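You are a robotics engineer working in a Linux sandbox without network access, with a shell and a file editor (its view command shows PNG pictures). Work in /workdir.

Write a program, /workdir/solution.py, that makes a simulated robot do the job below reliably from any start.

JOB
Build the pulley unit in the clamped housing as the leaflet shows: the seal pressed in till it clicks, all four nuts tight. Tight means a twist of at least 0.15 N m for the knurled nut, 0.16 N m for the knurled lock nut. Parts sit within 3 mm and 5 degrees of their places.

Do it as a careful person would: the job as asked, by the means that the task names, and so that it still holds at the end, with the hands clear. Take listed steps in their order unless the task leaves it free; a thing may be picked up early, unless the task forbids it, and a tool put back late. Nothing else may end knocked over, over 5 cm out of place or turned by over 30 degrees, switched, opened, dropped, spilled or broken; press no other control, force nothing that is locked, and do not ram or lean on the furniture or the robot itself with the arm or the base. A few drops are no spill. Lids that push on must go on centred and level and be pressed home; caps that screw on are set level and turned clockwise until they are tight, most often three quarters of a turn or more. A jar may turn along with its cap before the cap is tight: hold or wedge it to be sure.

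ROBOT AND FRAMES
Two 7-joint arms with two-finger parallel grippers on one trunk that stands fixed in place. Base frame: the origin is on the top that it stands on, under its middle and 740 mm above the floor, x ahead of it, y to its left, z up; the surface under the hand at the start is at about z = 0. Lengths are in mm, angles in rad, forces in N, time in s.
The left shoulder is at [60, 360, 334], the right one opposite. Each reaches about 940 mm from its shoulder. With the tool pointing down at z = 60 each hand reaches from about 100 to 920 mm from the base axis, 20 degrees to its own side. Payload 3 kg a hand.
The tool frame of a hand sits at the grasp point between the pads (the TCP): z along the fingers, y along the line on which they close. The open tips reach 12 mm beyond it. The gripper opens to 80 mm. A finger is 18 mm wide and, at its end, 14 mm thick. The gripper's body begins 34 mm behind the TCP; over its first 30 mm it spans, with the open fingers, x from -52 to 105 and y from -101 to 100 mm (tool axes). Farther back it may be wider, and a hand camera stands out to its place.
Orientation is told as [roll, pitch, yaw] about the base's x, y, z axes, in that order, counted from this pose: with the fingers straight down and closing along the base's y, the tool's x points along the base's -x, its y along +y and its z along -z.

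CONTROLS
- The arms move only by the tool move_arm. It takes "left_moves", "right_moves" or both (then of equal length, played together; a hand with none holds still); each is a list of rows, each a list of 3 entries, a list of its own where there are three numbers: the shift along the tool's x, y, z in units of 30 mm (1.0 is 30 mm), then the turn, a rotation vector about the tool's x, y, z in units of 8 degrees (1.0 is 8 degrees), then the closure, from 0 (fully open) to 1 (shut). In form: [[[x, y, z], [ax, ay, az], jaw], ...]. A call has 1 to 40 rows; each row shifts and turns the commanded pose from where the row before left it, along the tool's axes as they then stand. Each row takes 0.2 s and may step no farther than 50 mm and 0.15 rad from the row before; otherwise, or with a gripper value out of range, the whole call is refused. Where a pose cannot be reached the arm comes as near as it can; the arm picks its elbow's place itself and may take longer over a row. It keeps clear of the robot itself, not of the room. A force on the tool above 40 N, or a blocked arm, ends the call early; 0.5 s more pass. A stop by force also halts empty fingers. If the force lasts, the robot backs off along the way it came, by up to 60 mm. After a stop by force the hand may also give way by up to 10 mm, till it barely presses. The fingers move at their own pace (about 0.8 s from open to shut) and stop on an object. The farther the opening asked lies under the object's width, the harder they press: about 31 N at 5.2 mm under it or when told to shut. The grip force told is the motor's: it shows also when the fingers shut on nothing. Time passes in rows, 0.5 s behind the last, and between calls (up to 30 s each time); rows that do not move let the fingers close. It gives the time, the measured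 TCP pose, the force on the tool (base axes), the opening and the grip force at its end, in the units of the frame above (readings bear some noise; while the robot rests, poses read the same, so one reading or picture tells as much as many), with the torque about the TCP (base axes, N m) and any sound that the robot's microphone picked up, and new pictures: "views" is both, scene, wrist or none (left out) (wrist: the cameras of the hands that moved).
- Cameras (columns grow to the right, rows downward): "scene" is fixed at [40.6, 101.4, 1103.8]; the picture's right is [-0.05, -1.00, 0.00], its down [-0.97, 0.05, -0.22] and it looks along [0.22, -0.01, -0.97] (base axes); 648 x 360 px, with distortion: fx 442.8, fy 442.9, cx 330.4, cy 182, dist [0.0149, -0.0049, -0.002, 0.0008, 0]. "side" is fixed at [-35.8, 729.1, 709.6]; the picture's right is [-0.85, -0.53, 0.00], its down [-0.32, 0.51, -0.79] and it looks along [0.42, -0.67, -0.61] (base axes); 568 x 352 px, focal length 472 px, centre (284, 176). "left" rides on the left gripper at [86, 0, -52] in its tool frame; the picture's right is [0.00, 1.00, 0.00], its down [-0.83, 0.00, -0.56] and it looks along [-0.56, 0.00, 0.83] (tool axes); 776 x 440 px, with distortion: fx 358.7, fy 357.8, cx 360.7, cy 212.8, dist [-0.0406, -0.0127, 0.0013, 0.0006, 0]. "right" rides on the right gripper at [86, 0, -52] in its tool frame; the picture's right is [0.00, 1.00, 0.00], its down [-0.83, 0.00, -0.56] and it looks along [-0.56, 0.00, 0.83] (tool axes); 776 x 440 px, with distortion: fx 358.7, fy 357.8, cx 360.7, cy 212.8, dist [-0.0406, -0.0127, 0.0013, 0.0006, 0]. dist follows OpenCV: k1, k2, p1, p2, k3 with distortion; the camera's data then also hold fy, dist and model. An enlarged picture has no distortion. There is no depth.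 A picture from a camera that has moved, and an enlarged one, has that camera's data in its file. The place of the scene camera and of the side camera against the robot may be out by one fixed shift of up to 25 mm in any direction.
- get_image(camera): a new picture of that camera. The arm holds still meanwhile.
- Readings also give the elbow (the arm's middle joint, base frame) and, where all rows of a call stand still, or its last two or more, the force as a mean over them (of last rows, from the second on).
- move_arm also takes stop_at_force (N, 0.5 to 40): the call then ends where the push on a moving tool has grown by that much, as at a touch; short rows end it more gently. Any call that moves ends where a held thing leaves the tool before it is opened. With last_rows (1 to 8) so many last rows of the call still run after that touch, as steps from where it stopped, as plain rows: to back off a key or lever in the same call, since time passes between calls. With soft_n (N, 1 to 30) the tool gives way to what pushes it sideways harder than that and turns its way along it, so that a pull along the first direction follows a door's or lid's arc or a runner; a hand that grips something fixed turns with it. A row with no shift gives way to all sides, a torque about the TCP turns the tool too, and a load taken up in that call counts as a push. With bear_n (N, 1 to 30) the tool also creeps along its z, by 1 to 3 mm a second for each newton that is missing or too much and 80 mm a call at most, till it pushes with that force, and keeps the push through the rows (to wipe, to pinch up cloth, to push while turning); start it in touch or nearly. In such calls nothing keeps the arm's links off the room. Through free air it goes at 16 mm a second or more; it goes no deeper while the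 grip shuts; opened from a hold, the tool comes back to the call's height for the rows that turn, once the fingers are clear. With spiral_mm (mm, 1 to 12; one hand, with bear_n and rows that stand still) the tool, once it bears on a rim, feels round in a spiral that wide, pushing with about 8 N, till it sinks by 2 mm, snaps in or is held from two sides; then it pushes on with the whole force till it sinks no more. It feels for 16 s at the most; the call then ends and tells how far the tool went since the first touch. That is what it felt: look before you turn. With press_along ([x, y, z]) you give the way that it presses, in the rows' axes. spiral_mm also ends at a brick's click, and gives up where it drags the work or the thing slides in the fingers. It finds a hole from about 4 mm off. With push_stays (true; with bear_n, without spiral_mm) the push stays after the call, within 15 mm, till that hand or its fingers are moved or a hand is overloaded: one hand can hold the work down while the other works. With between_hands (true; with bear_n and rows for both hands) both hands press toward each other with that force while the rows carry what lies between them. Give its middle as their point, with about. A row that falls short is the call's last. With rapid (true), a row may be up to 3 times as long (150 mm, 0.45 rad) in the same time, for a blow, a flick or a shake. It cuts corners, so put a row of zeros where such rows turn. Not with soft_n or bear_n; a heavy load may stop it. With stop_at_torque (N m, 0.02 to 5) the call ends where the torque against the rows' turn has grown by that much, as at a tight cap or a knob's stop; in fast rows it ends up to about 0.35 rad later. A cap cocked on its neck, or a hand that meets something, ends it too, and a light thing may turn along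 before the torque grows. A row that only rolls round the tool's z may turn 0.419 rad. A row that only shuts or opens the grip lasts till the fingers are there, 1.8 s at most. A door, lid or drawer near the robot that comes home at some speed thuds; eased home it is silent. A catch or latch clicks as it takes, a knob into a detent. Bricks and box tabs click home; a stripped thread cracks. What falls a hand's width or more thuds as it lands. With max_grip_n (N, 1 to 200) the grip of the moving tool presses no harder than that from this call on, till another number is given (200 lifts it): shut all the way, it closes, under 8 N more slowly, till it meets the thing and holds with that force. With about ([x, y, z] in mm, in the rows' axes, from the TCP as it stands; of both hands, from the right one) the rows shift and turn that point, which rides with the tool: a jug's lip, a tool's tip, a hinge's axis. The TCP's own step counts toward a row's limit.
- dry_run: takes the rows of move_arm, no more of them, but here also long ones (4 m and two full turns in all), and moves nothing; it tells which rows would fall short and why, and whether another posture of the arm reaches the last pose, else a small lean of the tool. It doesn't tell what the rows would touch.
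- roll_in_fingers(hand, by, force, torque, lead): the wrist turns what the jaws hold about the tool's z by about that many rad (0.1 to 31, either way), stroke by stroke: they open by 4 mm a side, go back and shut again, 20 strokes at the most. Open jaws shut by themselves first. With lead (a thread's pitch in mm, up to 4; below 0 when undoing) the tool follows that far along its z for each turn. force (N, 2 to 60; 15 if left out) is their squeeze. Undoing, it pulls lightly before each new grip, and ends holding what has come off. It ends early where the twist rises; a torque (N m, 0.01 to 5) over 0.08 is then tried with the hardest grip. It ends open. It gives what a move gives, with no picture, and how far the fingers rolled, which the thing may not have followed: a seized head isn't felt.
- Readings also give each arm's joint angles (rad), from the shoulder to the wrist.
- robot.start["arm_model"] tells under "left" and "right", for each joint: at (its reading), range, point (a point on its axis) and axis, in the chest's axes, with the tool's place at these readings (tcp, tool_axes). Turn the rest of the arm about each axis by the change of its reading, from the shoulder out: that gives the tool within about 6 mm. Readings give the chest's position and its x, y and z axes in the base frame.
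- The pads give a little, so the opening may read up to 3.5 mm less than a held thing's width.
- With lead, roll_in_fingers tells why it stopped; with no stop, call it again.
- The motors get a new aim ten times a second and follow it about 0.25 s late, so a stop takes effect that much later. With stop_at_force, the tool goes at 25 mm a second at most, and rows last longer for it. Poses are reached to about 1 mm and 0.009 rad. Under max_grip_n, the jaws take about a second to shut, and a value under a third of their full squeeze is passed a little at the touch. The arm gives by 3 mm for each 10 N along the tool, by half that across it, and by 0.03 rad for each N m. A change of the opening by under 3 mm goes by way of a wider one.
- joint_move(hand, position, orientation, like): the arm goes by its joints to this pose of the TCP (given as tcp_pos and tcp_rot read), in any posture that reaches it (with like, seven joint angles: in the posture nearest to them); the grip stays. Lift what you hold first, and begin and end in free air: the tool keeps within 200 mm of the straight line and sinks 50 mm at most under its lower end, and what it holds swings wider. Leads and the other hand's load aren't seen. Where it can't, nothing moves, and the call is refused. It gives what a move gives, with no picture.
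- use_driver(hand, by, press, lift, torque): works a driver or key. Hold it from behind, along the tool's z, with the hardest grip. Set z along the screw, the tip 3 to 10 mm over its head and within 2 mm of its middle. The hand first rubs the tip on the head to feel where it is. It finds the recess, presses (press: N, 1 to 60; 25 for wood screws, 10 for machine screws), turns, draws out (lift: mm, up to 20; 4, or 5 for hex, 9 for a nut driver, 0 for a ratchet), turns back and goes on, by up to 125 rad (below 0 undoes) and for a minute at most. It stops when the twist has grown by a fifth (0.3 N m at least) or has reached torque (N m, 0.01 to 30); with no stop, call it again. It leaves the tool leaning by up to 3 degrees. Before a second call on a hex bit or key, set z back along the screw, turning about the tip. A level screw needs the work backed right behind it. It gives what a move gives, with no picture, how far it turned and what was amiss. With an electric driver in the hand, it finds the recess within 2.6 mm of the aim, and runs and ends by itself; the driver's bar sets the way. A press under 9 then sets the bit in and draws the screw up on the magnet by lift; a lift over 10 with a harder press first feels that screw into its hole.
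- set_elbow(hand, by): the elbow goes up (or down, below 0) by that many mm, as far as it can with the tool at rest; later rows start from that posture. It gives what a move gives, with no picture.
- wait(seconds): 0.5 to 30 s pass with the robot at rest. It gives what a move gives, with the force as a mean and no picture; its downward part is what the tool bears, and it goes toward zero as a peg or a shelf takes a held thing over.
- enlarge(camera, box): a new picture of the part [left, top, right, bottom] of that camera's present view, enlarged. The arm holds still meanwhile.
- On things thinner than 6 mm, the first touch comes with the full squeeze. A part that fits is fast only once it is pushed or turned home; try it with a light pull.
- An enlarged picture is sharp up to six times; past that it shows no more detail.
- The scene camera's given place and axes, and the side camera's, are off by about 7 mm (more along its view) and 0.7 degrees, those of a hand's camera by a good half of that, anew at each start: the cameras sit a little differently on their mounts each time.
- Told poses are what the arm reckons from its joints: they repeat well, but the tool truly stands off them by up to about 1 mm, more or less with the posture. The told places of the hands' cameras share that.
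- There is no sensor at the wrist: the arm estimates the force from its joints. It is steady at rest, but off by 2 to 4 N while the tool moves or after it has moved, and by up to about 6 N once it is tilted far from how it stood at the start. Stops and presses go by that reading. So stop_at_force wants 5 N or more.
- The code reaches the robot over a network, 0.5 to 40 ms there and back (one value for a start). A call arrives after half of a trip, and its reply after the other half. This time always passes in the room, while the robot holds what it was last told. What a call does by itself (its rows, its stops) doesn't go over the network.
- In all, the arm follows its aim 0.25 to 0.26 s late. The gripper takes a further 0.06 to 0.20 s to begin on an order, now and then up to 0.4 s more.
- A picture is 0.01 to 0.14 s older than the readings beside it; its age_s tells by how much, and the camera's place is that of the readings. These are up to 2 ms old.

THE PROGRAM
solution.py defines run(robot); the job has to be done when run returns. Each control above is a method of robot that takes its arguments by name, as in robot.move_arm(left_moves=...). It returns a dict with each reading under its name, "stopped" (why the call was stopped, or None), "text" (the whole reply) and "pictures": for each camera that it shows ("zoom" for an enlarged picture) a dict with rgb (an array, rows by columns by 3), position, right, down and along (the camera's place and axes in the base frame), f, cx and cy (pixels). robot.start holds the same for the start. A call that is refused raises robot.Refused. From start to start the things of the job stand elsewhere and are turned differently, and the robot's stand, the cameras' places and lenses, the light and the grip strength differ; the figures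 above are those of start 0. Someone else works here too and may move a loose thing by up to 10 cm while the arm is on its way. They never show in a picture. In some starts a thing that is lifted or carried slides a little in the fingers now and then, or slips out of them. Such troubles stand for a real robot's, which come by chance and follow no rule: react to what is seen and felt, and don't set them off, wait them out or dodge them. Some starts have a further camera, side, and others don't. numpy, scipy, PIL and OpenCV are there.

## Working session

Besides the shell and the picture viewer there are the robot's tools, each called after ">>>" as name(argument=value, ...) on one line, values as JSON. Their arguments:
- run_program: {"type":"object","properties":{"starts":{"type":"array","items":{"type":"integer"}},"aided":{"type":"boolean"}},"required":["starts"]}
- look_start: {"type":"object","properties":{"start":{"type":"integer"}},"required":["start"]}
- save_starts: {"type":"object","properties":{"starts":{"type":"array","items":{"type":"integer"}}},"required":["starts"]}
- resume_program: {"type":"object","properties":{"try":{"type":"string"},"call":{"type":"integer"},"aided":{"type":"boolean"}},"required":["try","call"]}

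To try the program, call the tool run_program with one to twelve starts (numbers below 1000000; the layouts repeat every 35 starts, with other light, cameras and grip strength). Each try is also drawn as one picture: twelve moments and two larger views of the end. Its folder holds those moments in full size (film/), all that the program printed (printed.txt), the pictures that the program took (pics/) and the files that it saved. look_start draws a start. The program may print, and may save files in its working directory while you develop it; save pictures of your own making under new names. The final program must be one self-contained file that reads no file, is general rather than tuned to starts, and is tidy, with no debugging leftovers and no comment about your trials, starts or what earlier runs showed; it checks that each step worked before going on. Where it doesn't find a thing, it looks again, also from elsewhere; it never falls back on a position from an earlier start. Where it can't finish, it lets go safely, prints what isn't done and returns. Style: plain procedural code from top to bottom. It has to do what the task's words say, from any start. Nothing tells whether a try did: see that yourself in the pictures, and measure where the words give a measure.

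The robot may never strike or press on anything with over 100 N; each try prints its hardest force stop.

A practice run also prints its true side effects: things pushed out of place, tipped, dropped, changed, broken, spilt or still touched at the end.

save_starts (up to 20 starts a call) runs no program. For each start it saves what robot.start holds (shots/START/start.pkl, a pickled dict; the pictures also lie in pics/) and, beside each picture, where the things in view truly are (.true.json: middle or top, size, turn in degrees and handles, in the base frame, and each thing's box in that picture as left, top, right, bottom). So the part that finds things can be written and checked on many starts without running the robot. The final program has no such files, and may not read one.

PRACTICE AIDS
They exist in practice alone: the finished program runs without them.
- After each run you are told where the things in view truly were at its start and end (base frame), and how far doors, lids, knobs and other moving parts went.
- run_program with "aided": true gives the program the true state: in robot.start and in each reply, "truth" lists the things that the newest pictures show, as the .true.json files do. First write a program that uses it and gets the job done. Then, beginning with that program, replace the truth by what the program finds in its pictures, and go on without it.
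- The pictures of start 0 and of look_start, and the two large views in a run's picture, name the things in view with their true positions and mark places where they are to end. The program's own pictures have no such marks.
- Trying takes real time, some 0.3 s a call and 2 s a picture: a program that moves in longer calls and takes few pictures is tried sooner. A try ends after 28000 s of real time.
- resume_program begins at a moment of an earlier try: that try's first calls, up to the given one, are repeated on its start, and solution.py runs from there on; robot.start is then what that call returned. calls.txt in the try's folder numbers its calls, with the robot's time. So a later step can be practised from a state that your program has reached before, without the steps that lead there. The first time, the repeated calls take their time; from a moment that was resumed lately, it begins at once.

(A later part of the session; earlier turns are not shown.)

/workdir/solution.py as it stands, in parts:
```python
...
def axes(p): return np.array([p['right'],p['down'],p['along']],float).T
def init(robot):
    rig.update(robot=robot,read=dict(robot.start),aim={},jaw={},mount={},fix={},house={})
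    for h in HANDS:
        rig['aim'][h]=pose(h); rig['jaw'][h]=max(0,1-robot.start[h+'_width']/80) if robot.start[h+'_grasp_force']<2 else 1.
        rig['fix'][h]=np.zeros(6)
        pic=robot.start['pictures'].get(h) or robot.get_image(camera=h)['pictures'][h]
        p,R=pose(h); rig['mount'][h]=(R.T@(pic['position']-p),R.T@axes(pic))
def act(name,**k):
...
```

View /workdir/tmp/m.png

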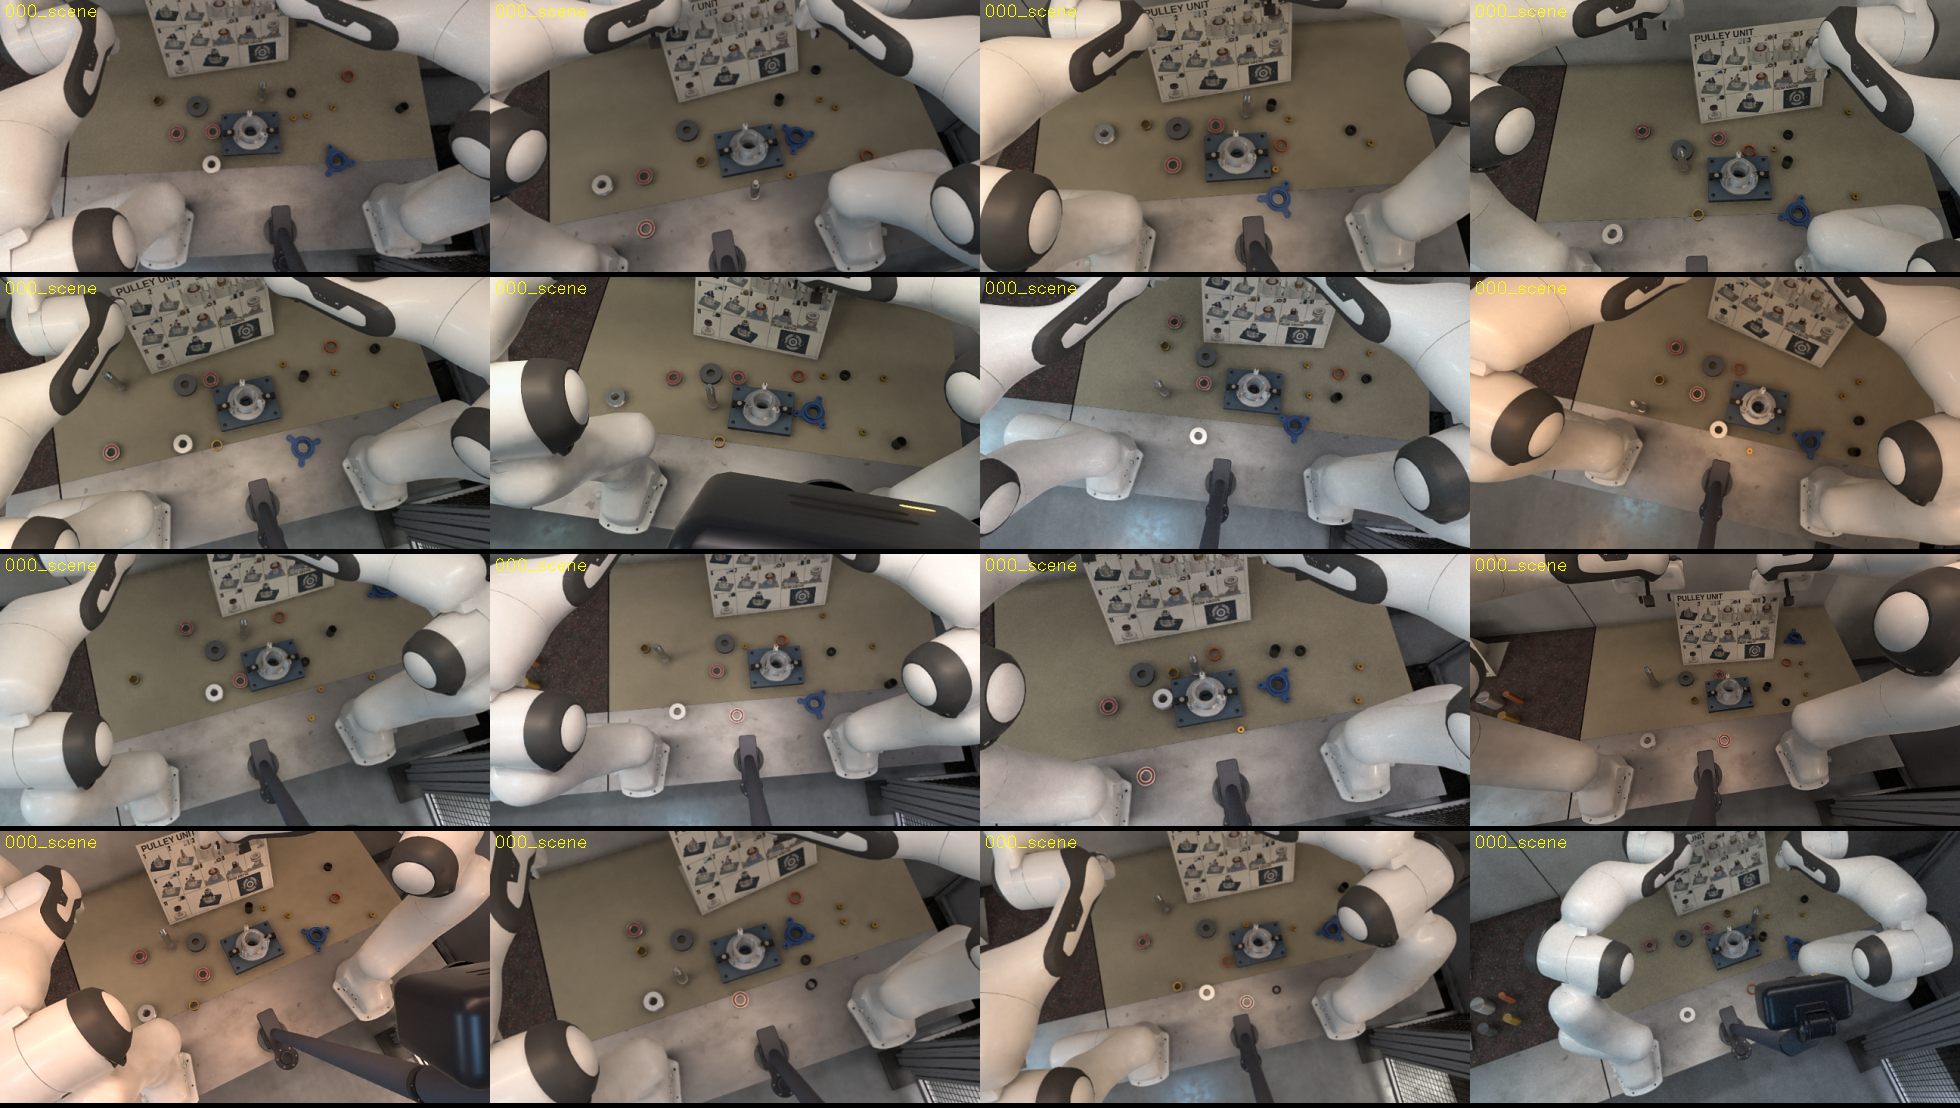

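```bash
cd /workdir; mkdir -p dev/src; cat > dev/src/10_head.py <<'E'
"""Builds the pulley unit in the clamped housing, step by step as the leaflet shows.

Lengths are in mm, angles in rad. A stance is a hand's [x, y, z, yaw, pitch].
A model is an array of edge points of a thing, each with its tangent.
"""
import cv2
import numpy as np
from scipy.spatial.transform import Rotation

HANDS = ('left', 'right')
SIDE = {'left': 1, 'right': -1}
SHOULDER = {hand: np.array([60., 360 * SIDE[hand], 334]) for hand in HANDS}
YAW_RANGE = {'left': (-3.5, 1.9), 'right': (-1.9, 3.5)}     # counted from the line shoulder-hand
DOWN = np.diag([-1., 1, -1])
UP = np.array([0, 0, 1.])
FLAT = np.array([1., 1, 0])

# Outer diameter where it is gripped, height, and the TCP's height over its underside.
SIZE = {'shaft': (25, 146, 118), 'bearing': (52, 15, 17), 'spacer': (33, 16, 18), 'cover': (52, 24, 27),
        'nut': (20, 12, 15), 'seal': (42, 10, 15), 'sleeve': (31, 36, 40), 'pulley': (58, 20, 15),
        'lock nut': (32, 14, 15), 'holder': (72, 16, 0)}
FOOTPRINT = {**{kind: size[0] / 2 for kind, size in SIZE.items()}, 'shaft': 16, 'cover': 61}
STUD_ANGLES = np.radians([0, 120, -120])
STUDS = np.array([[50 * np.cos(a), 50 * np.sin(a), 0] for a in STUD_ANGLES])
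SHAFT_TOP = 158

rig = {}        # the robot, its last readings and what is known of its hands
world = {}      # what has been seen on the table


class Trouble(Exception):
    """A step cannot be done."""


# ---------------------------------------------------------------- geometry and models

def unit(v):
    return v / np.linalg.norm(v, axis=-1, keepdims=True)


def turn(yaw, pitch=0.):
    return Rotation.from_euler('yz', np.stack(np.broadcast_arrays(pitch, yaw), -1)).as_matrix()


def nearest(angle, to, period=2 * np.pi):
    return angle + period * np.round((to - angle) / period)


def circle(r, z, x=0, y=0):
    a = np.linspace(0, 2 * np.pi, int(np.clip(r * 4, 12, 90)), endpoint=False)
    return np.c_[x + r * np.cos(a), y + r * np.sin(a), np.full(len(a), z), -np.sin(a), np.cos(a), 0 * a]


def rings(z, *radii):
    return np.vstack([circle(r, z) for r in radii])


def line(a, b, n):
    a, b = np.array(a, float), np.array(b, float)
    return np.c_[np.linspace(a, b, 2 * n + 1)[1::2], np.tile(unit(b - a), (n, 1))]


def polygon(corners, n):
    return np.vstack([line(a, b, n) for a, b in zip(corners, corners[1:] + corners[:1])])


def placed(model, at, R=np.eye(3)):
    return np.c_[model[:, :3] @ R.T + at, model[:, 3:] @ R.T]


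HOUSING = np.vstack(
    [rings(88, 36, 28), circle(58, 34.8), polygon([[70, 95, 22], [-70, 95, 22], [-70, -95, 22], [70, -95, 22]], 20)]
    + [circle(r, z, x, y) for x, y, _ in STUDS for r, z in ((2, 109), (7, 88))]
    + [circle(6, 24.2, x, y) for x in (-55, 55) for y in (-80, 80)]
    + [polygon([[7.6 * np.cos(a), y + 7.6 * np.sin(a), 47.7] for a in np.arange(6) * np.pi / 3], 3)
       for y in (-68, 68)])
LEAFLET = np.vstack([line([-96.5, -210, 0], [-96.5, 210, 0], 24), line([0, -210, 265], [0, 210, 265], 8)]
                    + [line([-96.5, y, 0], [0, y, 265], 8) for y in (-210, 210)])
MODEL = {'shaft': np.vstack([circle(6.5, 146), circle(12.5, 122.5), circle(16, 24)]),
         'bearing': rings(15, 25, 22.8, 16.8, 13.8), 'spacer': rings(16, 16, 13.8), 'nut': rings(12, 9.2, 4.1),
         'seal': rings(10, 20.3, 17.1), 'sleeve': rings(36, 15.1, 13.6), 'pulley': rings(20, 28.2, 13.75),
         'lock nut': rings(14, 15.2, 9.2), 'holder': rings(16, 35.3, 13.9),
         'cover': np.vstack([rings(24, 26, 22.5), circle(36, 12), circle(16.7, 14.5)]
                            + [circle(r, 12, x, y) for x, y, _ in STUDS for r in (10.4, 4.6)])}


E
cat > dev/src/20_motion.py <<'E'
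# ---------------------------------------------------------------- moving

def act(control, **arguments):
    reply = getattr(rig['robot'], control)(**arguments)
    rig['read'].update(reply)
    return reply


def pose(hand):
    """The TCP's measured place and axes."""
    read = rig['read']
    return np.array(read[hand + '_tcp_pos']), Rotation.from_euler('xyz', read[hand + '_tcp_rot']).as_matrix() @ DOWN


def bearing_from(hand, at):
    """The direction from a hand's shoulder to a place."""
    return np.arctan2(at[1] - SHOULDER[hand][1], at[0] - SHOULDER[hand][0])


def stance(hand):
    """The hand's measured stance, its yaw counted as far round as the wrist is wound."""
    at, (_, pitch, yaw) = pose(hand)[0], rig['read'][hand + '_tcp_rot']
    return np.r_[at, nearest(yaw, bearing_from(hand, at) - rig['read'][hand + '_joint angles'][6]), pitch]


def tool_axes(s):
    return turn(s[..., 3], s[..., 4]) @ DOWN


def lifted(s, by):
    return s + [0, 0, by, 0, 0]


def backed(s, by):
    return s - np.r_[by * tool_axes(s)[:, 2], 0, 0]


def between(stances, pace, twist):
    """Small steps along straight lines through the stances."""
    steps = []
    for a, b in zip(stances, stances[1:]):
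        n = np.ceil(max(np.linalg.norm(b[:3] - a[:3]) / pace, np.linalg.norm(b[3:] - a[3:]) / twist, 1))
        steps += list(np.linspace(a, b, int(n) + 1)[1:])
    return np.array(steps)


def row(hand, roll=0., width=None):
    """A row that stays in place, but may roll the hand clockwise or set its opening."""
    if width is not None:
        rig['width'][hand] = min(width, 80)
    return [[0, 0, 0], [0, 0, float(roll / np.radians(8))], float(1 - rig['width'][hand] / 80)]


def rows_through(hand, goals, pace, twist):
    (at, R), rows = pose(hand), []
    for s in between([stance(hand), *goals], pace, twist):
        Q = tool_axes(s)
        rows.append([(R.T @ (s[:3] - at) / 30).tolist(),
                     (Rotation.from_matrix(R.T @ Q).as_rotvec() / np.radians(8)).tolist(), row(hand)[2]])
        at, R = s[:3], Q
    return rows


def play(hand, rows, **options):
    for i in range(0, len(rows), 40):
        reply = act('move_arm', **{hand + '_moves': rows[i:i + 40]}, **options)
        if reply['stopped']:
            break
    return reply


def move(hand, *goals, pace=40, twist=.13, rest=1, **options):
    return play(hand, rows_through(hand, goals, pace, twist) + [row(hand)] * rest, **options)


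def set_jaws(hand, width):
    """Opens or shuts the fingers; gives the opening that they reach."""
    return play(hand, [row(hand, width=width), row(hand)])[hand + '_width']


def reachable(hand, goals):
    rows = rows_through(hand, goals, 150, .8)
    return len(rows) <= 40 and 'short' not in rig['robot'].dry_run(**{hand + '_moves': rows})['text']


# ---------------------------------------------------------------- keeping clear

def gap(points, skip=None):
    """The distance from points to the nearest known thing on the table."""
    blocks = [[*part['at'][:2], 0, 0, part['radius'], part['height']] for part in world['parts'] if part is not skip]
    x, y, _ = world['housing']
    blocks += [[x, y, 70, 95, 0, 25], [x, y, 12, 97, 0, 49], [x, y, 0, 0, 60, 110], [x, y, 0, 0, 29, 139],
               [x, y, 0, 0, 16, SHAFT_TOP]]
    blocks = np.array(blocks)
    aside = np.linalg.norm(np.maximum(abs(points[..., None, :2] - blocks[:, :2]) - blocks[:, 2:4], 0), axis=-1)
    aside, above = aside - blocks[:, 4], points[..., None, 2] - blocks[:, 5]
    low = np.where((aside > 0) & (above > 0), np.hypot(aside, above), np.maximum(aside, above)).min(-1)
    return np.minimum(low, leaflet_gap(points))


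def leaflet_gap(points):
    at, yaw = world['leaflet']
    across, along, z = np.moveaxis(abs((points - at) @ turn(yaw)), -1, 0)
    return np.max([along - 210, .94 * across + .342 * (z - 265), z - 265], 0)


def arm_shape(hand, stances):
    """The wrist joint's place and whether the arm is at ease: neither folded up, stretched, nor leaning back."""
    along = tool_axes(stances)[..., 2]
    flange = stances[..., :3] - 207 * along - SHOULDER[hand]
    outward = flange * FLAT
    wrist = flange - 88 * unit(outward - along * (outward * along).sum(-1, keepdims=True))
    span = np.linalg.norm(wrist, axis=-1)
    rise = np.arcsin(wrist[..., 2] / span) + np.arccos(np.clip((span ** 2 - 47600) / (653 * span), -1, 1))
    return wrist + SHOULDER[hand], (span > 208) & (span < 700) & (327 * np.cos(rise) > -110)


def clearance(hand, stances, width, skip=None):
    """The least room that the hand, its wrist and its load have, for each stance."""
    balls = [[x, side * (width / 2 + y), z, r] for side in (-1, 1)
             for x, y, z, r in ((-4, 7, 6, 7), (4, 7, 6, 7), (0, 8, -8, 10), (0, 16, -25, 14))]
    balls += [[0, y, z, r] for y in (-75, -38, 0, 38, 75) for z, r in ((-56, 27), (-85, 34))]
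    balls += [[-38, 0, -57, 23], [88, 0, -56, 27], [52, 0, -80, 16], [0, 0, -135, 52], [0, 0, -195, 56],
              [0, 0, -250, 56]]
    if rig['load'][hand]:
        kind = rig['load'][hand]
        balls += [[x, y, SIZE[kind][2], 5] for x, y in circle(FOOTPRINT[kind], 0)[::6, :2]]
        balls += [[0, 0, SIZE[kind][2], 5]]
    balls = np.array(balls, float)
    centres = stances[:, None, :3] + balls[:, :3] @ np.swapaxes(tool_axes(stances), 1, 2)
    return np.minimum((gap(centres, skip) - balls[:, 3]).min(1), gap(arm_shape(hand, stances)[0]) - 70)


def raised(hand, s, height):
    """The stance brought up to a height, and out from the shoulder as far as the arm needs."""
    s = np.r_[s[:2], max(s[2], height), s[3:]]
    outward = np.r_[unit(s[:2] - SHOULDER[hand][:2]), 0, 0, 0]
    return next((s + by * outward for by in range(0, 260, 10) if arm_shape(hand, s + by * outward)[1]), s)


def route(hand, goal):
    """The lowest clear way to a stance: up, round the shoulder, and down."""
    here, ways = stance(hand), []
    for height in (0, 150, 210, 260, 320):
        a, b = raised(hand, here, height), raised(hand, goal, height)
        arc, hub = np.linspace(a, b, int(np.linalg.norm(b[:2] - a[:2]) / 120) + 2), SHOULDER[hand][:2]
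        radii = np.linspace(np.linalg.norm(a[:2] - hub), np.linalg.norm(b[:2] - hub), len(arc))
        arc[:, :2] = hub + unit(arc[:, :2] - hub) * radii[:, None]
        way = [raised(hand, s, 0) for s in arc] + [goal]
        room = clearance(hand, between([here, *way], 12, .12), max(rig['width'][hand], 60))
        ways.append((min(room.min() - min(room[0], room[-1], 18) + 3, 0), -height, way))
    return max(ways, key=lambda option: option[:2])[2]


def travel(hand, goal):
    """Takes the hand through free air to a stance; tells whether it is there."""
    reply = move(hand, *route(hand, goal), rest=2)
    return not reply['stopped'] and np.linalg.norm(pose(hand)[0] - goal[:3]) < 15


def make_way_for(hand):
    """Parks the other hand."""
    other = HANDS[hand == 'left']
    y = SIDE[other] * np.clip(450 + SIDE[other] * world['housing'][1], 380, 520)
    park = np.array([470, y, 330, -1.57 * SIDE[other], 0])
    if np.linalg.norm(pose(other)[0] - park[:3]) > 20:
        travel(other, park)


E
cat > dev/src/30_vision.py <<'E'
# ---------------------------------------------------------------- seeing

def camera_axes(raw):
    return np.array([raw['right'], raw['down'], raw['along']], float).T


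def project(pic, points, fix=None):
    """Pixel places of points; fix is the shift (mm) and turn (0.01 rad) of the camera on its mount."""
    fix = rig['fix'][pic['hand']] if fix is None else fix
    q = ((points - pic['at']) @ pic['axes'] - fix[:3]) @ Rotation.from_rotvec(fix[3:] / 100).as_matrix().T
    return q[..., :2] / np.maximum(q[..., 2:], 1) * pic['f'] + pic['centre'] - .5


def picture(hand, raw, rgb):
    return {'hand': hand, 'at': np.array(raw['position'], float), 'axes': camera_axes(raw), 'f': raw['f'],
            'centre': np.array([raw['cx'], raw['cy']]), 'rgb': rgb,
            'soft': cv2.GaussianBlur(np.sqrt(rgb.astype(np.float32) + 4) * 16, (0, 0), .8)}


def shoot(hand, points, margin=8):
    """A picture from the hand's camera, enlarged on some points."""
    mount, (at, R) = rig['mount'][hand], pose(hand)
    uv = project({**mount, 'at': at + R @ mount['at'], 'axes': R @ mount['axes']}, points)
    size, low, high = mount['size'], uv.min(0) - margin, uv.max(0) + margin
    half = size / 2 * np.clip(((high - low) / size).max(), 1 / 6, 1)
    middle = np.clip((low + high) / 2, half, size - half)
    box = [int(v) for v in np.r_[middle - half, middle + half].round()]
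    raw = act('enlarge', camera=hand, box=box)['pictures']['zoom']
    return picture(hand, raw, raw['rgb'])


def shoot_all(hand):
    """The hand camera's whole view at twice the size, put together from its quarters."""
    w, h = (int(v) for v in rig['mount'][hand]['size'] // 2)
    raws = [act('enlarge', camera=hand, box=[x, y, x + w, y + h])['pictures']['zoom'] for y in (0, h) for x in (0, w)]
    return picture(hand, raws[0], np.vstack([np.hstack([raw['rgb'] for raw in raws[i:i + 2]]) for i in (0, 2)]))


def sample(pic, points, layer):
    """A picture's values at a grid of points, and which of them it shows."""
    uv = project(pic, points).astype(np.float32)
    shown = ((uv > 2) & (uv < np.array(pic[layer].shape[1::-1]) - 3)).all(-1)
    return cv2.remap(pic[layer], uv[..., 0], uv[..., 1], cv2.INTER_LINEAR, borderMode=cv2.BORDER_REPLICATE), shown


def edge_field(pic, centre, n, step):
    """The edges of a level plane, seen from above, as complex numbers of twice their direction."""
    axis = np.arange(-n, n + 1) * step
    image, shown = sample(pic, centre + np.stack(np.broadcast_arrays(axis[:, None], axis, 0), -1), 'soft')
    image = cv2.GaussianBlur(image, (0, 0), .8)
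    edges = ((cv2.Sobel(image, cv2.CV_32F, 0, 1) + 1j * cv2.Sobel(image, cv2.CV_32F, 1, 0)) ** 2).sum(2) / 64
    return shown * edges / (abs(edges) + 4)


def match(pics, model, centre, reach, step, yaws=(0,)):
    """How well an upright model's edges are seen, for each yaw and each place of a grid round centre."""
    n, k = int(reach / step), int(np.linalg.norm(model[:, :2], axis=1).max() / step) + 2
    scores = np.zeros((len(yaws), 2 * n + 1, 2 * n + 1), np.float32)
    for z in np.unique(model[:, 2]):
        field = sum(edge_field(pic, centre + z * UP, n + k, step) for pic in pics)
        for score, yaw in zip(scores, yaws):
            edges, kernel = placed(model[model[:, 2] == z], 0, turn(yaw)), np.zeros((2 * k + 1, 2 * k + 1), complex)
            np.add.at(kernel, tuple((edges[:, :2] / step + k).round().astype(int).T),
                      -(edges[:, 3] + 1j * edges[:, 4]) ** 2 / len(model))
            for half in (np.real, np.imag):
                score += cv2.matchTemplate(half(field).astype(np.float32), half(kernel).astype(np.float32),
                                           cv2.TM_CCORR)
    return scores


def search(pics, model, centre, reach, step, yaws=(0,)):
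    """The best match: its score, place and yaw."""
    scores = match(pics, model, centre, reach, step, yaws)
    turned, i, j = np.unravel_index(scores.argmax(), scores.shape)
    return float(scores.max()), centre + (np.array([i, j, 0]) - int(reach / step) * FLAT) * step, yaws[turned]


def edge_offsets(pic, uv, normals, reach):
    """How far along its normal each point finds an edge, and with what weight."""
    along, steps = normals[:, ::-1] * [-1, 1], np.arange(-reach - 1, reach + 1.01, .5)
    profile = 0
    for aside in (-2, 0, 2):
        q = (uv[:, None] + normals[:, None] * steps[:, None] + aside * along[:, None]).astype(np.float32)
        profile += cv2.remap(pic['soft'], q[..., 0], q[..., 1], cv2.INTER_LINEAR, borderMode=cv2.BORDER_REPLICATE) / 3
    slope, steps = np.linalg.norm(profile[:, 2:] - profile[:, :-2], axis=2), steps[2:-2]
    before, peak, after = slope[:, :-2], slope[:, 1:-1], slope[:, 2:]
    worth = (peak >= after) * (peak > before) * np.minimum(peak, 15) * np.exp(-.5 * (steps / (.6 * reach)) ** 2)
    best = np.arange(len(uv)), worth.argmax(1)
    before, peak, after = before[best], peak[best], after[best]
    offsets = steps[best[1]] + .25 * (before - after) / np.minimum(before - 2 * peak + after, -1e-6)
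    shown = ((uv > 3) & (uv < np.array(pic['soft'].shape[1::-1]) - 4)).all(1)
    return np.clip(offsets, -reach, reach), (worth[best] > 0) * (peak > 3) * shown * np.minimum(peak / 10, 1)


def fit(pics, shape, start, spread, reaches=(6, 4, 3, 2, 2)):
    """Refines the numbers x until the model shape(x) lies on the pictures' edges; gives x and the share that does."""
    start, spread = np.array(start, float), np.array(spread, float)
    x = start.copy()

    def pixels(x, ahead=0.):
        model, fix = shape(x)
        return np.stack([project(pic, model[:, :3] + ahead * model[:, 3:], fix) for pic in pics])

    for reach in reaches:
        uv = pixels(x)
        normals = unit(pixels(x, .1) - uv + 1e-9)[..., ::-1] * [1, -1]
        offsets, weights = np.hstack([edge_offsets(pic, *edge, reach) for pic, *edge in zip(pics, uv, normals)])
        slopes = np.stack([((pixels(x + 1e-3 * e) - uv) * normals).sum(-1).ravel() * 1e3 for e in np.eye(len(x))], 1)
        change = np.zeros(len(x))
        for _ in range(8):
            w = weights / (1 + ((slopes @ change - offsets) / (reach / 4)) ** 2) ** 2
            change = np.linalg.solve(slopes.T @ (slopes * w[:, None]) + np.diag(spread ** -2),
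                                     slopes.T @ (w * offsets) - (x - start) / spread ** 2)
        x += change
    return x, float(np.mean((weights > 0) & (abs(slopes @ change - offsets) < 1.2)))


E
cat > dev/src/40_survey.py <<'E'
# ---------------------------------------------------------------- finding things

def wake(robot):
    rig.update(robot=robot, read=dict(robot.start), width={}, mount={}, fix={}, load={}, axis={})
    world.update(parts=[])
    for hand in HANDS:
        raw = robot.start['pictures'].get(hand) or act('get_image', camera=hand)['pictures'][hand]
        at, R = pose(hand)
        rig['mount'][hand] = {'hand': hand, 'at': R.T @ (raw['position'] - at), 'axes': R.T @ camera_axes(raw),
                              'f': raw['f'], 'centre': np.array([raw['cx'], raw['cy']]),
                              'size': np.array(raw['rgb'].shape[1::-1])}
        rig['width'][hand], rig['fix'][hand], rig['load'][hand] = 80, np.zeros(6), None


def overview(shift=0):
    """Pictures of the whole table from high above."""
    pics = []
    for hand in HANDS:
        move(hand, raised(hand, stance(hand), 340), np.array([540, 330 * SIDE[hand], 400, 0, .45]))
    for hand in HANDS:
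        for x, y, pitch in ((350, 280, .6), (540, 300, .45)):
            move(hand, np.array([x + abs(shift) / 3, (y + shift) * SIDE[hand], 400, 0, pitch]), rest=2)
            pics.append(shoot_all(hand))
    return pics


def find_fixtures(pics):
    """Finds the housing and the leaflet; tells whether both are seen."""
    housing, world['housing'], _ = search(pics, HOUSING, np.array([330., 0, 0]), 300, 2.5)
    leaflet, *world['leaflet'] = search(pics, LEAFLET, np.array([620., 0, 0]), 300, 4, np.radians(range(-20, 21)))
    print('fixtures', housing, world['housing'], leaflet, world['leaflet'])
    return housing > .5 and leaflet > .5


def calibrate(hand):
    """Looks at the housing from all round, and so learns how the camera sits and where this arm finds the axis."""
    make_way_for(hand)
    axis, pics = world['housing'], []
    ahead = bearing_from(hand, axis)
    for yaw, pitch, out, z in ((0, .6, 60, 260), (-1.2, 0, 0, 185), (.4, 0, 0, 185), (1.9, 0, 0, 185), (3.2, 0, 0, 185)):
        travel(hand, np.r_[axis + turn(ahead) @ [out, 0, z], ahead - SIDE[hand] * yaw, pitch])
        pics.append(shoot(hand, HOUSING[:, :3] + axis))
    axis = np.mean([search([pic], HOUSING, axis, 20, 1)[1] for pic in pics], 0)
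    x, share = fit(pics, lambda x: (placed(HOUSING, x[6:9], turn(x[9] / 100)), x[:6]), np.r_[np.zeros(6), axis, 0],
                   [3, 3, 3, .5, .5, .5, 3, 3, .5, 1], (24, 20, 16, 12, 8, 6, 4, 3, 2, 2))
    rig['fix'][hand], rig['axis'][hand], world['housing'] = x[:6], x[6:9], x[6:9] * FLAT
    print('cal', hand, x.round(2).tolist(), share)
    return share > .4


E
cat > dev/dbg.py <<'E'

import pickle
_act=act
def act(control,**k):
    r=_act(control,**k)
    if control not in('enlarge','get_image'):
        h=k.get('hand') or ('left' if 'left_moves' in k else 'right');d=rig['read']
        extra=[l for l in r.get('text','').split('\n') if not l.startswith(('left_','right_','chest','t:','stops so'))]
        print(f"    {d['t']:.0f} {control[:4]} {h[0]} {stance(h).round(2).tolist()} F{d[h+'_ft_force']} w{d[h+'_width']}/{d[h+'_grasp_force']} el{d[h+'_elbow'][:2]}",*extra)
    return r
def draw(pic,E,name,fix=None,k=1):
    im=cv2.resize(pic['rgb'][:,:,::-1],None,fx=k,fy=k,interpolation=cv2.INTER_CUBIC)
    for u,v in project(pic,E[:,:3],fix):
        if abs(u)+abs(v)<1e4: cv2.circle(im,(int(((u+.5)*k-.5)*16),int(((v+.5)*k-.5)*16)),14,(0,255,0),-1,cv2.LINE_AA,4)
    if name: cv2.imwrite(name,im)
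    return im
def slim(pics): return [{k:(cv2.imencode('.png',v)[1] if k=='rgb' else v) for k,v in p.items() if k!='soft'} for p in pics]
E
cat > dev/mk.sh <<'E'
#!/bin/bash
cat /workdir/dev/src/*.py /workdir/dev/dbg.py - > /workdir/solution.py
E
dev/mk.sh <<'E'
def run(robot):
    wake(robot);pics=overview();find_fixtures(pics);first=dict(world)
    for h in HANDS: calibrate(h)
    pickle.dump(dict(pics=slim(pics),fix=rig['fix'],axis=rig['axis'],world=world,mount=rig['mount']),open('survey.pkl','wb'))
E
df -h /workdir | tail -1; du -sh runs
```

```text
/dev/vda        252G  1.8G   80G   3% /
177M	runs
```

>>> run_program(starts=[35,38])

```text
start 35: the program ran to its end; ended at 49 s after 45 calls; force stops 0; side effects: none; picture: runs/019_start35/film.png
truly, at the start (base frame, mm): shaft middle [441.0, 30.0, 73.0], turned -3.0 degrees; ball bearing middle [328.0, 198.0, 8.0], turned 32.0 degrees; ball bearing middle [329.0, 318.0, 8.0], turned -62.0 degrees; brass spacer middle [447.0, 383.0, 8.0], turned -171.0 degrees; blue cover middle [199.0, -194.0, 12.0], turned 51.0 degrees; black sleeve middle [376.0, -437.0, 18.0], turned 154.0 degrees; belt pulley middle [218.0, 205.0, 10.0], turned 134.0 degrees; knurled nut middle [393.0, -210.0, 6.0], turned 105.0 degrees; knurled nut middle [370.0, -118.0, 6.0], turned 27.0 degrees; knurled nut middle [363.0, -73.0, 6.0], turned 175.0 degrees; shaft seal middle [505.0, -275.0, 5.0], turned 173.0 degrees; knurled lock nut middle [453.0, -74.0, 7.0], turned -37.0 degrees; leaflet middle [651.0, 146.0, 133.0], turned -84.0 degrees; shaft holder middle [420.0, 249.0, 8.0], turned -90.0 degrees
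truly, at the end (base frame, mm): shaft middle [441.0, 30.0, 73.0], turned -3.0 degrees; ball bearing middle [328.0, 198.0, 8.0], turned 32.0 degrees; ball bearing middle [329.0, 318.0, 8.0], turned -62.0 degrees; brass spacer middle [447.0, 383.0, 8.0], turned -171.0 degrees; blue cover middle [199.0, -194.0, 12.0], turned 51.0 degrees; black sleeve middle [376.0, -437.0, 18.0], turned 154.0 degrees; belt pulley middle [218.0, 205.0, 10.0], turned 134.0 degrees; knurled nut middle [393.0, -210.0, 6.0], turned 105.0 degrees; knurled nut middle [370.0, -118.0, 6.0], turned 27.0 degrees; knurled nut middle [363.0, -73.0, 6.0], turned 175.0 degrees; shaft seal middle [505.0, -275.0, 5.0], turned 173.0 degrees; knurled lock nut middle [453.0, -74.0, 7.0], turned -37.0 degrees; shaft holder middle [420.0, 249.0, 8.0], turned -90.0 degrees; leaflet middle [651.0, 146.0, 133.0], turned -84.0 degrees
, 1.3] w79.9/0.1 el[323.1, 550.1] left hand out of reach, approached as far as the arm can: row 23 (row 23: joint 2, 7 at its end (1 is at the shoulder); short by 1.0 mm and 0.122 rad) left joints allow a turn about the tool's z of: [0.0, -5.76]
    39 move l [313.5, 82.1, 185.2, 0.88, -0.0] F[0.2, -1.0, -0.2] w79.9/0.1 el[324.0, 550.0] left hand out of reach, approached as far as the arm can: row 1 (row 1: joint 2, 7 at its end (1 is at the shoulder); short by 1.0 mm and 0.122 rad) left joints allow a turn about the tool's z of: [0.0, -5.76]
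cal left [0.04, 3.3, -9.17, -0.2, 0.54, 0.14, 314.46, 74.48, 0.38, 0.03] 0.8029900332225913
    41 move l [313.6, 82.3, 186.1, 0.87, 0.0] F[-1.2, -1.2, 1.1] w79.9/0.0 el[324.0, 550.1] left hand out of reach, approached as far as the arm can: row 2 (row 2: joint 2, 7 at its end (1 is at the shoulder); short by 25.0 mm and 0.122 rad) left joints allow a turn about the tool's z of: [0.0, -5.76]
    45 move r [435.4, -24.1, 288.5, 1.25, 0.38] F[0.2, 1.2, 0.7] w79.9/0.0 el[178.8, -310.9] right hand out of reach, approached as far as the arm can: row 12 (row 12: the arm would meet the other arm; short by 22.0 mm and 0.035 rad) right joints allow a turn about the tool's z of: [0.0, -3.84]
    46 move r [434.6, -23.9, 287.3, 1.24, 0.38] F[-0.1, 0.9, 1.2] w79.9/0.1 el[180.0, -311.2] right hand out of reach, approached as far as the arm can: row 2 (row 2: the arm would meet the other arm; short by 15.0 mm and 0.122 rad) right joints allow a turn about the tool's z of: [0.0, -3.84]
    47 move r [435.4, -24.4, 287.6, 1.24, 0.37] F[-0.3, 0.6, 1.2] w79.9/0.1 el[179.0, -311.2] right hand out of reach, approached as far as the arm can: row 2 (row 2: the arm would meet the other arm; short by 31.0 mm and 0.07 rad) right joints allow a turn about the tool's z of: [0.0, -3.84]
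    48 move r [435.5, -24.4, 287.6, 1.24, 0.37] F[-0.3, 0.5, 1.2] w79.9/0.1 el[179.0, -311.2] right hand out of reach, approached as far as the arm can: row 2 (row 2: the arm would meet the other arm; short by 13.0 mm and 0.122 rad) right joints allow a turn about the tool's z of: [0.0, -3.84]
    49 move r [435.5, -24.4, 287.6, 1.24, 0.37] F[-0.3, 0.5, 1.1] w79.9/0.2 el[179.0, -311.2] right hand out of reach, approached as far as the arm can: row 2 (row 2: the arm would meet the other arm; short by 8.0 mm and 0.122 rad) right joints allow a turn about the tool's z of: [0.0, -3.84]
cal right [0.42, -0.28, 5.22, -0.58, -0.4, -0.21, 316.23, 76.46, 0.13, -0.02] 0.7

start 38: the program ran to its end; ended at 50 s after 45 calls; force stops 0; side effects: none; picture: runs/019_start38/film.png
truly, at the start (base frame, mm): shaft middle [357.0, 42.0, 73.0], turned -38.0 degrees; ball bearing middle [458.0, -68.0, 8.0], turned -43.0 degrees; ball bearing middle [493.0, 181.0, 8.0], turned -158.0 degrees; brass spacer middle [206.0, 0.0, 8.0], turned -11.0 degrees; blue cover middle [210.0, -297.0, 12.0], turned -111.0 degrees; black sleeve middle [361.0, -281.0, 18.0], turned 138.0 degrees; belt pulley middle [158.0, 244.0, 10.0], turned -90.0 degrees; knurled nut middle [415.0, -247.0, 6.0], turned 93.0 degrees; knurled nut middle [246.0, -474.0, 6.0], turned -71.0 degrees; knurled nut middle [545.0, -514.0, 6.0], turned 1.0 degrees; shaft seal middle [411.0, -165.0, 5.0], turned 144.0 degrees; knurled lock nut middle [464.0, -299.0, 7.0], turned 124.0 degrees; shaft holder middle [420.0, 49.0, 8.0], turned -90.0 degrees; leaflet middle [642.0, -208.0, 133.0], turned -83.0 degrees
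truly, at the end (base frame, mm): shaft middle [357.0, 42.0, 73.0], turned -38.0 degrees; ball bearing middle [458.0, -68.0, 8.0], turned -43.0 degrees; ball bearing middle [493.0, 181.0, 8.0], turned -158.0 degrees; brass spacer middle [206.0, 0.0, 8.0], turned -11.0 degrees; blue cover middle [210.0, -297.0, 12.0], turned -111.0 degrees; black sleeve middle [361.0, -281.0, 18.0], turned 138.0 degrees; belt pulley middle [158.0, 244.0, 10.0], turned -90.0 degrees; knurled nut middle [415.0, -247.0, 6.0], turned 93.0 degrees; knurled nut middle [246.0, -474.0, 6.0], turned -71.0 degrees; knurled nut middle [545.0, -514.0, 6.0], turned 1.0 degrees; shaft seal middle [411.0, -165.0, 5.0], turned 144.0 degrees; knurled lock nut middle [464.0, -299.0, 7.0], turned 124.0 degrees; shaft holder middle [420.0, 49.0, 8.0], turned -90.0 degrees; leaflet middle [642.0, -208.0, 133.0], turned -83.0 degrees
ut of reach, approached as far as the arm can: row 22 (row 22: joint 2, 7 at its end (1 is at the shoulder); short by 1.0 mm and 0.122 rad) left joints allow a turn about the tool's z of: [0.0, -5.585]
    40 move l [317.0, -131.3, 184.1, 0.75, 0.0] F[-0.1, -1.2, 0.5] w79.9/0.1 el[384.0, 334.2] left hand out of reach, approached as far as the arm can: row 1 (row 1: joint 2, 7 at its end (1 is at the shoulder); short by 1.0 mm and 0.122 rad) left joints allow a turn about the tool's z of: [0.0, -5.585]
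cal left [3.75, -0.88, 4.39, -0.34, -0.25, 0.59, 315.12, -124.31, -0.15, 0.74] 0.7784053156146179
    41 move l [317.0, -129.9, 185.1, 0.75, 0.0] F[-0.3, -1.4, 0.2] w79.9/0.1 el[383.9, 335.1] left hand out of reach, approached as far as the arm can: row 2 (row 2: joint 2, 7 at its end (1 is at the shoulder); short by 22.0 mm and 0.122 rad) left joints allow a turn about the tool's z of: [0.0, -5.585]
    46 move r [446.0, -207.8, 282.4, 1.01, 0.41] F[3.9, -1.6, 1.0] w79.9/0.0 el[203.1, -502.9] right hand out of reach, approached as far as the arm can: row 11 (row 11: the arm would meet the other arm; short by 7.0 mm and 0.017 rad) right joints allow a turn about the tool's z of: [0.175, -4.014]
    47 move r [445.7, -207.3, 282.6, 1.01, 0.41] F[3.9, -2.1, 0.8] w79.7/0.0 el[202.1, -501.9] right hand out of reach, approached as far as the arm can: row 2 (row 2: the arm would meet the other arm; short by 15.0 mm and 0.122 rad) right joints allow a turn about the tool's z of: [0.175, -4.014]
    48 move r [445.7, -207.3, 282.6, 1.01, 0.41] F[3.8, -2.1, 0.8] w79.7/0.1 el[202.1, -501.9] right hand out of reach, approached as far as the arm can: row 2 (row 2: the arm would meet the other arm; short by 30.0 mm and 0.07 rad) right joints allow a turn about the tool's z of: [0.175, -4.014]
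    49 move r [445.3, -206.8, 282.1, 1.02, 0.41] F[4.0, -2.9, 1.5] w79.7/0.1 el[202.8, -502.1] right hand out of reach, approached as far as the arm can: row 2 (row 2: the arm would meet the other arm; short by 12.0 mm and 0.105 rad) right joints allow a turn about the tool's z of: [0.0, -4.014]
    50 move r [445.5, -207.0, 282.5, 1.02, 0.4] F[3.7, -2.7, 1.4] w79.7/0.0 el[201.9, -503.2] right hand out of reach, approached as far as the arm can: row 2 (row 2: the arm would meet the other arm; short by 7.0 mm and 0.122 rad) right joints allow a turn about the tool's z of: [0.0, -4.014]
cal right [-0.66, 1.81, -3.08, -0.91, 0.01, 0.03, 317.66, -121.81, -0.16, -0.22] 0.4478405315614618
```

```bash
cd /workdir; ls; ls dev dev/src runs | head -80; wc -l dev/src/*.py; cat dev/src/10_head.py
```

```text
dev
pics
runs
shots
solution.py
start0
tmp
dev:
base.py
core.py
dbg.py
fitdev.py
io_.py
last.sh
mk.sh
mont.py
src
truth.py

dev/src:
10_head.py
20_motion.py
30_vision.py
40_survey.py

runs:
003_start3
004_start12
005_start12
006_start12
007_start4
008_start8
009_start8
010_start8
011_start8
012_start8
013_start8
014_start8
015_start8
016_start22
017_start0
018_start0
019_start35
019_start38
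   86 dev/src/10_head.py
  169 dev/src/20_motion.py
  117 dev/src/30_vision.py
   50 dev/src/40_survey.py
  422 total
"""Builds the pulley unit in the clamped housing, step by step as the leaflet shows.

Lengths are in mm, angles in rad. A stance is a hand's [x, y, z, yaw, pitch].
A model is an array of edge points of a thing, each with its tangent.
"""
import cv2
import numpy as np
from scipy.spatial.transform import Rotation

HANDS = ('left', 'right')
SIDE = {'left': 1, 'right': -1}
SHOULDER = {hand: np.array([60., 360 * SIDE[hand], 334]) for hand in HANDS}
YAW_RANGE = {'left': (-3.5, 1.9), 'right': (-1.9, 3.5)}     # counted from the line shoulder-hand
DOWN = np.diag([-1., 1, -1])
UP = np.array([0, 0, 1.])
FLAT = np.array([1., 1, 0])

# Outer diameter where it is gripped, height, and the TCP's height over its underside.
SIZE = {'shaft': (25, 146, 118), 'bearing': (52, 15, 17), 'spacer': (33, 16, 18), 'cover': (52, 24, 27),
        'nut': (20, 12, 15), 'seal': (42, 10, 15), 'sleeve': (31, 36, 40), 'pulley': (58, 20, 15),
        'lock nut': (32, 14, 15), 'holder': (72, 16, 0)}
FOOTPRINT = {**{kind: size[0] / 2 for kind, size in SIZE.items()}, 'shaft': 16, 'cover': 61}
STUD_ANGLES = np.radians([0, 120, -120])
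STUDS = np.array([[50 * np.cos(a), 50 * np.sin(a), 0] for a in STUD_ANGLES])
SHAFT_TOP = 158

rig = {}        # the robot, its last readings and what is known of its hands
world = {}      # what has been seen on the table


class Trouble(Exception):
    """A step cannot be done."""


# ---------------------------------------------------------------- geometry and models

def unit(v):
    return v / np.linalg.norm(v, axis=-1, keepdims=True)


def turn(yaw, pitch=0.):
    return Rotation.from_euler('yz', np.stack(np.broadcast_arrays(pitch, yaw), -1)).as_matrix()


def nearest(angle, to, period=2 * np.pi):
    return angle + period * np.round((to - angle) / period)


def circle(r, z, x=0, y=0):
    a = np.linspace(0, 2 * np.pi, int(np.clip(r * 4, 12, 90)), endpoint=False)
    return np.c_[x + r * np.cos(a), y + r * np.sin(a), np.full(len(a), z), -np.sin(a), np.cos(a), 0 * a]


def rings(z, *radii):
    return np.vstack([circle(r, z) for r in radii])


def line(a, b, n):
    a, b = np.array(a, float), np.array(b, float)
    return np.c_[np.linspace(a, b, 2 * n + 1)[1::2], np.tile(unit(b - a), (n, 1))]


def polygon(corners, n):
    return np.vstack([line(a, b, n) for a, b in zip(corners, corners[1:] + corners[:1])])


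def placed(model, at, R=np.eye(3)):
    return np.c_[model[:, :3] @ R.T + at, model[:, 3:] @ R.T]


HOUSING = np.vstack(
    [rings(88, 36, 28), circle(58, 34.8), polygon([[70, 95, 22], [-70, 95, 22], [-70, -95, 22], [70, -95, 22]], 20)]
    + [circle(r, z, x, y) for x, y, _ in STUDS for r, z in ((2, 109), (7, 88))]
    + [circle(6, 24.2, x, y) for x in (-55, 55) for y in (-80, 80)]
    + [polygon([[7.6 * np.cos(a), y + 7.6 * np.sin(a), 47.7] for a in np.arange(6) * np.pi / 3], 3)
       for y in (-68, 68)])
LEAFLET = np.vstack([line([-96.5, -210, 0], [-96.5, 210, 0], 24), line([0, -210, 265], [0, 210, 265], 8)]
                    + [line([-96.5, y, 0], [0, y, 265], 8) for y in (-210, 210)])
MODEL = {'shaft': np.vstack([circle(6.5, 146), circle(12.5, 122.5), circle(16, 24)]),
         'bearing': rings(15, 25, 22.8, 16.8, 13.8), 'spacer': rings(16, 16, 13.8), 'nut': rings(12, 9.2, 4.1),
         'seal': rings(10, 20.3, 17.1), 'sleeve': rings(36, 15.1, 13.6), 'pulley': rings(20, 28.2, 13.75),
         'lock nut': rings(14, 15.2, 9.2), 'holder': rings(16, 35.3, 13.9),
         'cover': np.vstack([rings(24, 26, 22.5), circle(36, 12), circle(16.7, 14.5)]
                            + [circle(r, 12, x, y) for x, y, _ in STUDS for r in (10.4, 4.6)])}
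```

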